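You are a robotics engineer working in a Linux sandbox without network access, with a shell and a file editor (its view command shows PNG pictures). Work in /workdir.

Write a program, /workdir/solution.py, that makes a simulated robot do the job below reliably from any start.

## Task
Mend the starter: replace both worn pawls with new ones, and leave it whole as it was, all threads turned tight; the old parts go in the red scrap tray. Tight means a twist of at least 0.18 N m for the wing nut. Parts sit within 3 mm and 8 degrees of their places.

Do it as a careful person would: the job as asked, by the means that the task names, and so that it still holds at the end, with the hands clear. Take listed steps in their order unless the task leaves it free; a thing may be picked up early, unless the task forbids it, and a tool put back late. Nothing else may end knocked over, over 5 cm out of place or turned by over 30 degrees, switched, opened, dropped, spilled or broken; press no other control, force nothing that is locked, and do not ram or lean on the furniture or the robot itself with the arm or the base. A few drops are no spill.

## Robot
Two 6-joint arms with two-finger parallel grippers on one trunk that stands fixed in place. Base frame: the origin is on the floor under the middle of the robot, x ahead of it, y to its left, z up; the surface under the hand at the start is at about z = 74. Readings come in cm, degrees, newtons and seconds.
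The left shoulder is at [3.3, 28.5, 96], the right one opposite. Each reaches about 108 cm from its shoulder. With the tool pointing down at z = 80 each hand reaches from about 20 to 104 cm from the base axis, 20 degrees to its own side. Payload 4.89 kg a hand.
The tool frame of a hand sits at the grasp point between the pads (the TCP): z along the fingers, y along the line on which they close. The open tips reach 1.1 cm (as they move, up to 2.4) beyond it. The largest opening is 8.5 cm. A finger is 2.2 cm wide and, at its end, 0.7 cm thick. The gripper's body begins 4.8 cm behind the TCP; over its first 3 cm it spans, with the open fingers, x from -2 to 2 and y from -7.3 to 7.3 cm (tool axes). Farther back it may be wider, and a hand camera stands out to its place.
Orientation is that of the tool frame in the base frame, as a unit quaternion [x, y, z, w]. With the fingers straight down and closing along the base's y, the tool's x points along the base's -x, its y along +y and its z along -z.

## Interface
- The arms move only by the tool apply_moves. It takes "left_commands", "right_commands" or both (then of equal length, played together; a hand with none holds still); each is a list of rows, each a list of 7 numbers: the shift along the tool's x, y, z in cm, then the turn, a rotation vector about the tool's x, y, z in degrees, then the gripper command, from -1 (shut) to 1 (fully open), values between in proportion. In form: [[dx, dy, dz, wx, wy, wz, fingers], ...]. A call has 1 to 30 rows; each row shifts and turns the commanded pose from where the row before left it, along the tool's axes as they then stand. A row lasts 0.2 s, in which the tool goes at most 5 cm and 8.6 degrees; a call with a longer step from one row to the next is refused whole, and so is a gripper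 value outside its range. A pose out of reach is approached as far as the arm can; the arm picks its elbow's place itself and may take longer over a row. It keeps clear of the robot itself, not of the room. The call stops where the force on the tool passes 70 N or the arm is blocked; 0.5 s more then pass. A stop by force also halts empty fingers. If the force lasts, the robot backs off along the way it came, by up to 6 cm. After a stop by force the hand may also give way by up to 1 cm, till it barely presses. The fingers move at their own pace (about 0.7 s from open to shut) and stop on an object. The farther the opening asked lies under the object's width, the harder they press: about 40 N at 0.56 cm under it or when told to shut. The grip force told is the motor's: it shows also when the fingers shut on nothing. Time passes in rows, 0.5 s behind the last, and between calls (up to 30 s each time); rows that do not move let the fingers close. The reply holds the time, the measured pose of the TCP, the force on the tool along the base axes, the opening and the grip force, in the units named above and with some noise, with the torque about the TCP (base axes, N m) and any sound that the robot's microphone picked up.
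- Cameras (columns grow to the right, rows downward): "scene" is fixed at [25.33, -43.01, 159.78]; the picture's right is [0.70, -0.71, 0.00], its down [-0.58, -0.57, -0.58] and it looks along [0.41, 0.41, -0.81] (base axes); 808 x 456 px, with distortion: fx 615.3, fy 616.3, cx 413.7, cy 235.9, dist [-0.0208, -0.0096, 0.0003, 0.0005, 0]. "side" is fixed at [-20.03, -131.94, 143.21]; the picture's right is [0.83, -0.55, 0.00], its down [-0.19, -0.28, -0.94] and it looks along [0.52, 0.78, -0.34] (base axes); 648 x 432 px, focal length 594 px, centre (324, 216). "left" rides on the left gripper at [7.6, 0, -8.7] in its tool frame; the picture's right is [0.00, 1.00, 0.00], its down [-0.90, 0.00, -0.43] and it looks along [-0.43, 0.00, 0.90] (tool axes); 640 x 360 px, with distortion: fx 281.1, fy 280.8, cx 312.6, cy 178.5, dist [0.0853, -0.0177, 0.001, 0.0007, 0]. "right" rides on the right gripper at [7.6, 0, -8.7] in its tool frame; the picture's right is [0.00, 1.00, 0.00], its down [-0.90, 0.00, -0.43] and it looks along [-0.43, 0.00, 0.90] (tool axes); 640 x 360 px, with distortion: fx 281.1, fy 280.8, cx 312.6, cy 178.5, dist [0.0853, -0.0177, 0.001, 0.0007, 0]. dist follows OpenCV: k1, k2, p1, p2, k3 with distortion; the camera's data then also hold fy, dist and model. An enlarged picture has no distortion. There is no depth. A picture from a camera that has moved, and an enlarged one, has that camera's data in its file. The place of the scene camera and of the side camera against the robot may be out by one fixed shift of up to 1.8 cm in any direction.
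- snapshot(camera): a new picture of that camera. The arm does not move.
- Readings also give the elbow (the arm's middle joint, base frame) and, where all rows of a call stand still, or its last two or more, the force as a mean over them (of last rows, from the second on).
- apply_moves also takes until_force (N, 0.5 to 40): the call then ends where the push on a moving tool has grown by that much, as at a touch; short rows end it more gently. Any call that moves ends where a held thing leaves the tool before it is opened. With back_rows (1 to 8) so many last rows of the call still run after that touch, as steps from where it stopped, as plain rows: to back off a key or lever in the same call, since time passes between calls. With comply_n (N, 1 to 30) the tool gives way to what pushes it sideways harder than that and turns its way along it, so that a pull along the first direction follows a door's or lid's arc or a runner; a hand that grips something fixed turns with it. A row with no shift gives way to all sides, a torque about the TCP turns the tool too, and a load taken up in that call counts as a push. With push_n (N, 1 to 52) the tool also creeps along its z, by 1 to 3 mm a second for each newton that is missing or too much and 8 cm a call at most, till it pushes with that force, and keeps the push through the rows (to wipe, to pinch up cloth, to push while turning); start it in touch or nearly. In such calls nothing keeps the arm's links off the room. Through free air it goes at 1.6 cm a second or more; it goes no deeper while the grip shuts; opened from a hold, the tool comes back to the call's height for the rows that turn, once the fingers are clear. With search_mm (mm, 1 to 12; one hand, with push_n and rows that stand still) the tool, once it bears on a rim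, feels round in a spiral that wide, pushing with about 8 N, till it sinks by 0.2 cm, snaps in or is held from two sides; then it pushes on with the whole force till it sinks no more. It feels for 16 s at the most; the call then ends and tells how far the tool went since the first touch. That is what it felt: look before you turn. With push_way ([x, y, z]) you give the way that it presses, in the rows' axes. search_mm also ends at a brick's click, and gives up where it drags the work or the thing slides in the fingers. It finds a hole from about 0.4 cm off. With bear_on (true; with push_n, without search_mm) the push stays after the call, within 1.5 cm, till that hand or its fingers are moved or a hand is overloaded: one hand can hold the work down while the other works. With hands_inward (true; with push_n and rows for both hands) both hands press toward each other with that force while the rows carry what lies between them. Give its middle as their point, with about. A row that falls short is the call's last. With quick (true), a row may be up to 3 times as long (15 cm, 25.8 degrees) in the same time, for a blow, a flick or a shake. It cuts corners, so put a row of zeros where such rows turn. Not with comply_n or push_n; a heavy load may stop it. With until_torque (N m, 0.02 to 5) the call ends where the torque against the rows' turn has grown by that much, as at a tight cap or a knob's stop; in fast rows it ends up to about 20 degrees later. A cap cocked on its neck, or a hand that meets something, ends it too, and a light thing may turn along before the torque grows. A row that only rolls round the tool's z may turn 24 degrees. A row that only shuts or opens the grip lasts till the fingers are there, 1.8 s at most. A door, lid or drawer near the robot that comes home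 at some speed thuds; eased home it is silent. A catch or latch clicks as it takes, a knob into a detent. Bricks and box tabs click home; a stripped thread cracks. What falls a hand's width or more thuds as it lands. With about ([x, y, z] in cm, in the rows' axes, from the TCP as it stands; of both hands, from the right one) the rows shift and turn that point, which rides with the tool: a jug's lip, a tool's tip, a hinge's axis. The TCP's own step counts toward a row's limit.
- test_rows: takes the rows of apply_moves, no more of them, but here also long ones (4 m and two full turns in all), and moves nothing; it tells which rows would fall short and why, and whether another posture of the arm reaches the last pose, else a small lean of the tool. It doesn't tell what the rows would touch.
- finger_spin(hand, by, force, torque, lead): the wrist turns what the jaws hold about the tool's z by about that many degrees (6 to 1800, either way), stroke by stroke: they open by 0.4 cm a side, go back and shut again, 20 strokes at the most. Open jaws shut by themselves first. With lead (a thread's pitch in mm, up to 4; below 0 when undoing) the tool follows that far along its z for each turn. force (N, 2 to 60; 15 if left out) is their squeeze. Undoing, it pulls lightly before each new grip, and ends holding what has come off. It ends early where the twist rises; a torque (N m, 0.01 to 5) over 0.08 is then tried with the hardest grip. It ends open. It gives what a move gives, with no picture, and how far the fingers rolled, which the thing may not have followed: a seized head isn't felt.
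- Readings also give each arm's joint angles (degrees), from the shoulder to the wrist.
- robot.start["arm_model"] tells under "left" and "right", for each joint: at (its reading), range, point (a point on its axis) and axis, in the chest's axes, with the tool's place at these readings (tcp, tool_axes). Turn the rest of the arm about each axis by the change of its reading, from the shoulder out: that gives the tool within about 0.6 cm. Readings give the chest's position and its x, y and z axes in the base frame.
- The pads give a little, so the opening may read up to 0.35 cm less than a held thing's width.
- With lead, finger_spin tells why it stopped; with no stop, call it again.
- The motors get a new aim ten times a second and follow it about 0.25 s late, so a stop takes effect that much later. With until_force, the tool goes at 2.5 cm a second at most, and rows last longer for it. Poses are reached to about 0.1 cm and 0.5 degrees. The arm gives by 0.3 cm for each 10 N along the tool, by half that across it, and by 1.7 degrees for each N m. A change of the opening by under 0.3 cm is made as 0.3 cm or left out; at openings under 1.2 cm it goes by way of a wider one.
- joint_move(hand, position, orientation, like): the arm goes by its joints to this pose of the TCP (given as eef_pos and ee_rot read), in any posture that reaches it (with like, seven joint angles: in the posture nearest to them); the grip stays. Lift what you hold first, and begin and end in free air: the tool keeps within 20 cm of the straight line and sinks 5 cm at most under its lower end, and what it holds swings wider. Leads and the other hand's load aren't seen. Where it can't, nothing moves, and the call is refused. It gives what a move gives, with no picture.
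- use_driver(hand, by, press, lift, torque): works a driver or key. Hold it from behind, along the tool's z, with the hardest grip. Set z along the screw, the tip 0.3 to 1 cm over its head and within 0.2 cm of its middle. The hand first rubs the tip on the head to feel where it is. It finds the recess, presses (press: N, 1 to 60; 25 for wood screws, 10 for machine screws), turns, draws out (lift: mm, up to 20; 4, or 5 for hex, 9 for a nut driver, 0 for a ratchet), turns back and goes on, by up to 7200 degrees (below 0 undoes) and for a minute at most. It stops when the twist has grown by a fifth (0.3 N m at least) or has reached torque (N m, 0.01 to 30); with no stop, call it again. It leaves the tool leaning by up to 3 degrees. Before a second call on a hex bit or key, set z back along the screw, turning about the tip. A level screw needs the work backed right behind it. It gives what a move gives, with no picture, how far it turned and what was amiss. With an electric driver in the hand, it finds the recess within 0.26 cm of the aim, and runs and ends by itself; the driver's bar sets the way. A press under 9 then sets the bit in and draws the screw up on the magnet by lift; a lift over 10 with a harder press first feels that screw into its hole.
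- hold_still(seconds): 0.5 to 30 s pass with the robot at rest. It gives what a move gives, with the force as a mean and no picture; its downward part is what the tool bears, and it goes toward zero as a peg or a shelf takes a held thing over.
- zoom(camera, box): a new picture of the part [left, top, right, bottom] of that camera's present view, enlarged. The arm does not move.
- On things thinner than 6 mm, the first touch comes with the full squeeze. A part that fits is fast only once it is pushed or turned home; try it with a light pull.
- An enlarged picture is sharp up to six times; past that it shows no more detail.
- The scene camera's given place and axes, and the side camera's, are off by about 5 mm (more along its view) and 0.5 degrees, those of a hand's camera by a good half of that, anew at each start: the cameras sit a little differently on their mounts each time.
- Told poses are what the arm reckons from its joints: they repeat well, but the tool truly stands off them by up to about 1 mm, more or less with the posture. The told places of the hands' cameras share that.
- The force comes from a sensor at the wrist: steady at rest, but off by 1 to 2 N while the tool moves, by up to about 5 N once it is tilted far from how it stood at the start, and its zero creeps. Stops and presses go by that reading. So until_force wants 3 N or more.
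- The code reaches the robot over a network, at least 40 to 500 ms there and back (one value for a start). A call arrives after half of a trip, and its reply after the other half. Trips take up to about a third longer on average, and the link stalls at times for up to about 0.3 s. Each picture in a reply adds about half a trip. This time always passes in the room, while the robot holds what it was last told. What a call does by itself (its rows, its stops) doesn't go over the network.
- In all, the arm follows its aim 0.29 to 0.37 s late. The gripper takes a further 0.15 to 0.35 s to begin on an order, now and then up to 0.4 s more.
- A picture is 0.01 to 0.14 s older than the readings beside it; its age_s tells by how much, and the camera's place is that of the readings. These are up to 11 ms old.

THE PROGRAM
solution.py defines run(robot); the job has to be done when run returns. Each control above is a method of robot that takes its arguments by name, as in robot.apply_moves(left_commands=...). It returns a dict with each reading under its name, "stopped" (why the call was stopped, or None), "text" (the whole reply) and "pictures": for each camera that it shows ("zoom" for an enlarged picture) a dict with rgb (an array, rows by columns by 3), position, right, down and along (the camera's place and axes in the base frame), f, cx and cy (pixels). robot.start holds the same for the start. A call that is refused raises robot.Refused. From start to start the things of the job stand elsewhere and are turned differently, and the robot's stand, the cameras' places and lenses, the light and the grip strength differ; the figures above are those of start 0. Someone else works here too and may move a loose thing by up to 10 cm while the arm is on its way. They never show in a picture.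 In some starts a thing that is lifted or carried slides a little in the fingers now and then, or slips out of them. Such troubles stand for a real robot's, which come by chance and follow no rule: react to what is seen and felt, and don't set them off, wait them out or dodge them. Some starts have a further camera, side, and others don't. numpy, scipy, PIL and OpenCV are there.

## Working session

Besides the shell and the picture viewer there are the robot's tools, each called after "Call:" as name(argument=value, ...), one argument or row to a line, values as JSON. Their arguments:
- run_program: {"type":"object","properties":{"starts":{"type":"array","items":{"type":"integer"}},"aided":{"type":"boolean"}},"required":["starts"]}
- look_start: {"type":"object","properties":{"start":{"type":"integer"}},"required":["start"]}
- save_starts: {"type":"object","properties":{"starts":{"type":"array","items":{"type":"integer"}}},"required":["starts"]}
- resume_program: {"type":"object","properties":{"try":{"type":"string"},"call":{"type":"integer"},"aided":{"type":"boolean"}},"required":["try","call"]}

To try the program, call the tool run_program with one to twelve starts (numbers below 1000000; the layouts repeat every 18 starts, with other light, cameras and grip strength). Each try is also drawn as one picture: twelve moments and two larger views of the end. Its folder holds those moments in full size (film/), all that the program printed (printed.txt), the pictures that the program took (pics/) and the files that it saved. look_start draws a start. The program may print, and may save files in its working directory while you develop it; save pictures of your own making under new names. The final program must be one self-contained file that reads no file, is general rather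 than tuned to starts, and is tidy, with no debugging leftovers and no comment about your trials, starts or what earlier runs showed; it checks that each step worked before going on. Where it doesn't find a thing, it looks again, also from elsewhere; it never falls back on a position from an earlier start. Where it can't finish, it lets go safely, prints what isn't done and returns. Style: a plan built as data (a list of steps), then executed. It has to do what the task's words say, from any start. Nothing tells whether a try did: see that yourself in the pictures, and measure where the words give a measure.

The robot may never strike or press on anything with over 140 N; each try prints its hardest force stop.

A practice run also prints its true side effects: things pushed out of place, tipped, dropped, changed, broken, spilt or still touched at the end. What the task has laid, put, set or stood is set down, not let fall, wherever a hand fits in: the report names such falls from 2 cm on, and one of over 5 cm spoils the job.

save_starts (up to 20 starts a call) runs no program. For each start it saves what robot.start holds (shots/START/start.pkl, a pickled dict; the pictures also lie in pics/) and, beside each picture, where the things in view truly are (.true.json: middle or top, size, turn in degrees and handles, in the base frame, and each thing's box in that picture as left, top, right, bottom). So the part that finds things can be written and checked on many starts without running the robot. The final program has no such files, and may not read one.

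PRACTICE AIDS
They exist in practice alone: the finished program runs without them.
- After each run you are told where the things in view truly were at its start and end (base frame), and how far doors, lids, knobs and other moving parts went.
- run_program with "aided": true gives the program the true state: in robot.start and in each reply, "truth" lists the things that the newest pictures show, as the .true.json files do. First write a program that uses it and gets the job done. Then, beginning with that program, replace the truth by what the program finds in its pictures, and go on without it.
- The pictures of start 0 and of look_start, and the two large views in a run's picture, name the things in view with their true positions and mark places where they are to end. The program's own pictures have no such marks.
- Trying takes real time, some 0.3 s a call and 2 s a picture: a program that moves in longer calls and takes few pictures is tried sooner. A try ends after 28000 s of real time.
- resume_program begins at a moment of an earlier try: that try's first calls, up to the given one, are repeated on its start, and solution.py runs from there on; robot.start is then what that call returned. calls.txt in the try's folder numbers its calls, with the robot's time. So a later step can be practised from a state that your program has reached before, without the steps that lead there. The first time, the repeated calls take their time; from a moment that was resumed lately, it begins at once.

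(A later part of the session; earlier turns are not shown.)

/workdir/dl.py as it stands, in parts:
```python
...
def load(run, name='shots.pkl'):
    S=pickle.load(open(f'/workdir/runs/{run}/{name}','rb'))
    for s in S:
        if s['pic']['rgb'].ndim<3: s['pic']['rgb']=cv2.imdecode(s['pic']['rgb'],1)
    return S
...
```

View /workdir/pics/m.png

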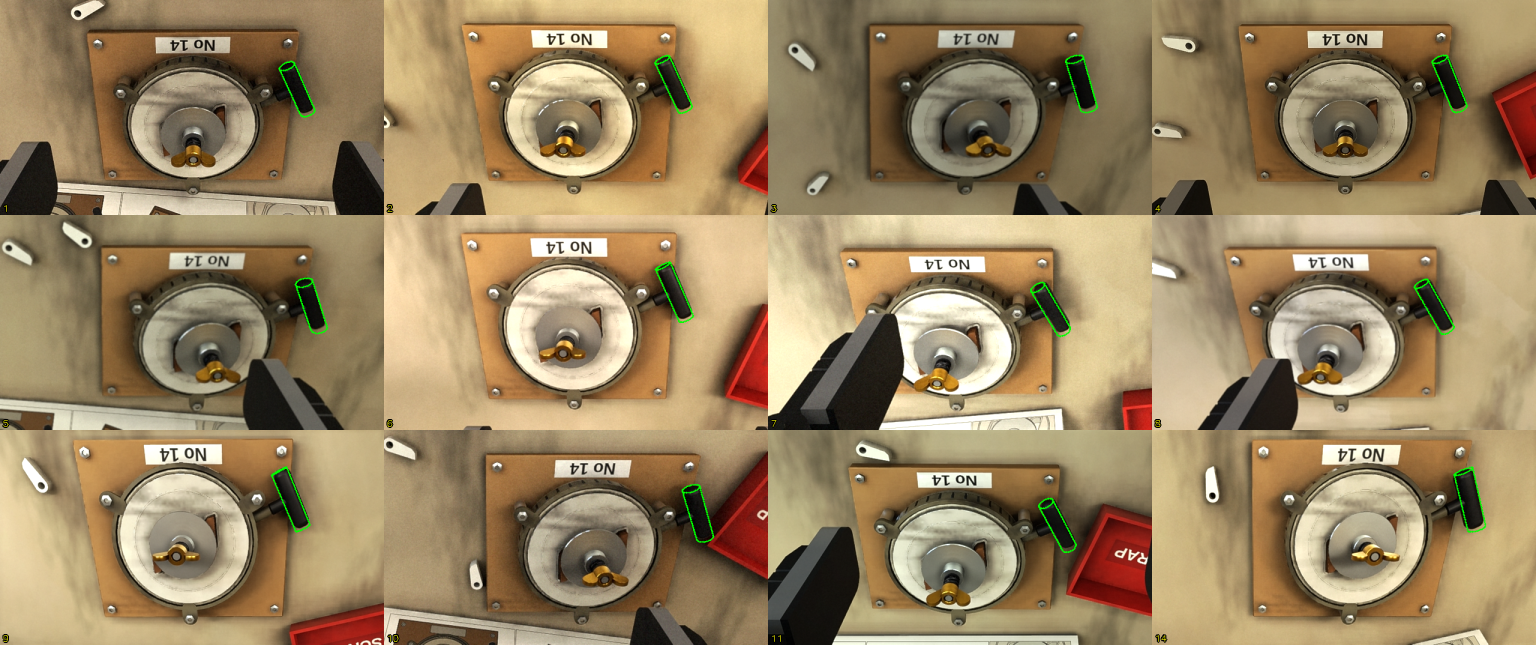

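```bash
cd /workdir; cat > st.py <<'E'
import sys,re,glob,pickle,numpy as np
for d in sorted(glob.glob(f'runs/{sys.argv[1]}_*'),key=lambda d:int(d.split('start')[1])):
    st,calls=pickle.load(open(d+'/calls.pkl','rb')); seq=[];cur=[];mz=[];F=0
    for nm,kw,rep in calls:
        if nm!='apply_moves' or isinstance(rep,str): continue
        side='left' if 'left_commands' in kw else 'right'; g=kw[side+'_commands'][0][6]; w=rep[side+'_width']
        F=max(F,np.linalg.norm(rep[side+'_contact_force']))
        if g==-1: cur.append(w); mz.append(abs(rep[side+'_moment'][2])); gf=rep[side+'_gripper_force']
        elif cur:
            if cur[0]>3: seq.append(f'{cur[0]}>{cur[-1]}')
            cur=[]
    print(d[5:],'grip',gf,' '.join(seq),'Mz max',max(mz),'last',mz[-1],'F',round(F))
E
python st.py 013; grep -h ' held \[' runs/013_*/log.txt | grep -v CHOOSE | awk '{$1="";$2="";print}' | sed 's/| true.*err/err/; s/^ *[0-9]*\] //' | python -c "
import sys,re,numpy as np
E=np.array([[float(x) for x in re.findall(r'-?\d+\.\d*',l.split('err')[1])] for l in sys.stdin if 'err' in l]);print(len(E),np.percentile(abs(E),[50,90,97],axis=0))"; grep -h lowered runs/013_*/log.txt | awk '{print $NF}' | sort -n | sed -n '1,3p;$p' | tr '\n' ' '; grep -l search_mm runs/013_*/log.txt
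```

```text
013_start1 grip 38.7 3.31>3.31 3.34>3.34 3.34>3.34 3.31>3.31 Mz max 0.35 last 0.24 F 4
013_start2 grip 25.6 3.36>3.36 3.32>3.32 3.36>3.36 3.36>3.36 Mz max 0.36 last 0.26 F 4
013_start3 grip 38.5 3.36>3.36 3.36>3.36 3.36>3.36 3.36>3.36 Mz max 0.45 last 0.24 F 8
013_start4 grip 22.2 3.36>3.15 3.36>3.36 3.36>3.36 3.36>3.31 Mz max 0.48 last 0.3 F 5
013_start5 grip 26.8 3.37>3.37 3.37>3.37 3.37>3.32 3.37>3.32 Mz max 0.31 last 0.24 F 7
013_start6 grip 21.5 3.32>3.32 3.35>3.35 3.35>3.35 3.35>3.35 Mz max 0.38 last 0.25 F 6
013_start7 grip 26.7 3.37>3.37 3.37>3.37 3.37>3.37 3.37>3.37 3.37>3.37 3.37>0.0 3.2>3.2 3.13>3.13 3.37>3.28 3.37>3.37 Mz max 0.4 last 0.27 F 11
013_start8 grip 44.5 3.36>3.36 3.36>3.36 3.36>3.36 3.36>3.36 Mz max 0.09 last 0.02 F 7
013_start9 grip 25.4 3.36>3.04 3.36>3.36 3.36>3.36 3.36>3.36 Mz max 0.31 last 0.24 F 5
013_start10 grip 39.6 3.32>3.32 3.36>3.36 3.36>3.36 3.36>3.36 Mz max 0.51 last 0.26 F 6
013_start11 grip 22.9 3.36>3.36 3.36>3.36 3.36>3.36 3.36>3.36 Mz max 0.34 last 0.24 F 7
013_start14 grip 38.1 3.34>3.34 3.34>2.89 3.34>3.34 3.34>3.34 Mz max 0.43 last 0.27 F 8
59 [[0.02   0.05   0.03  ]
 [0.07   0.08   0.09  ]
 [0.1    0.1    0.1252]]
-0.25 -0.1 -0.09 0.96 runs/013_start2/log.txt
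runs/013_start4/log.txt
runs/013_start5/log.txt
```

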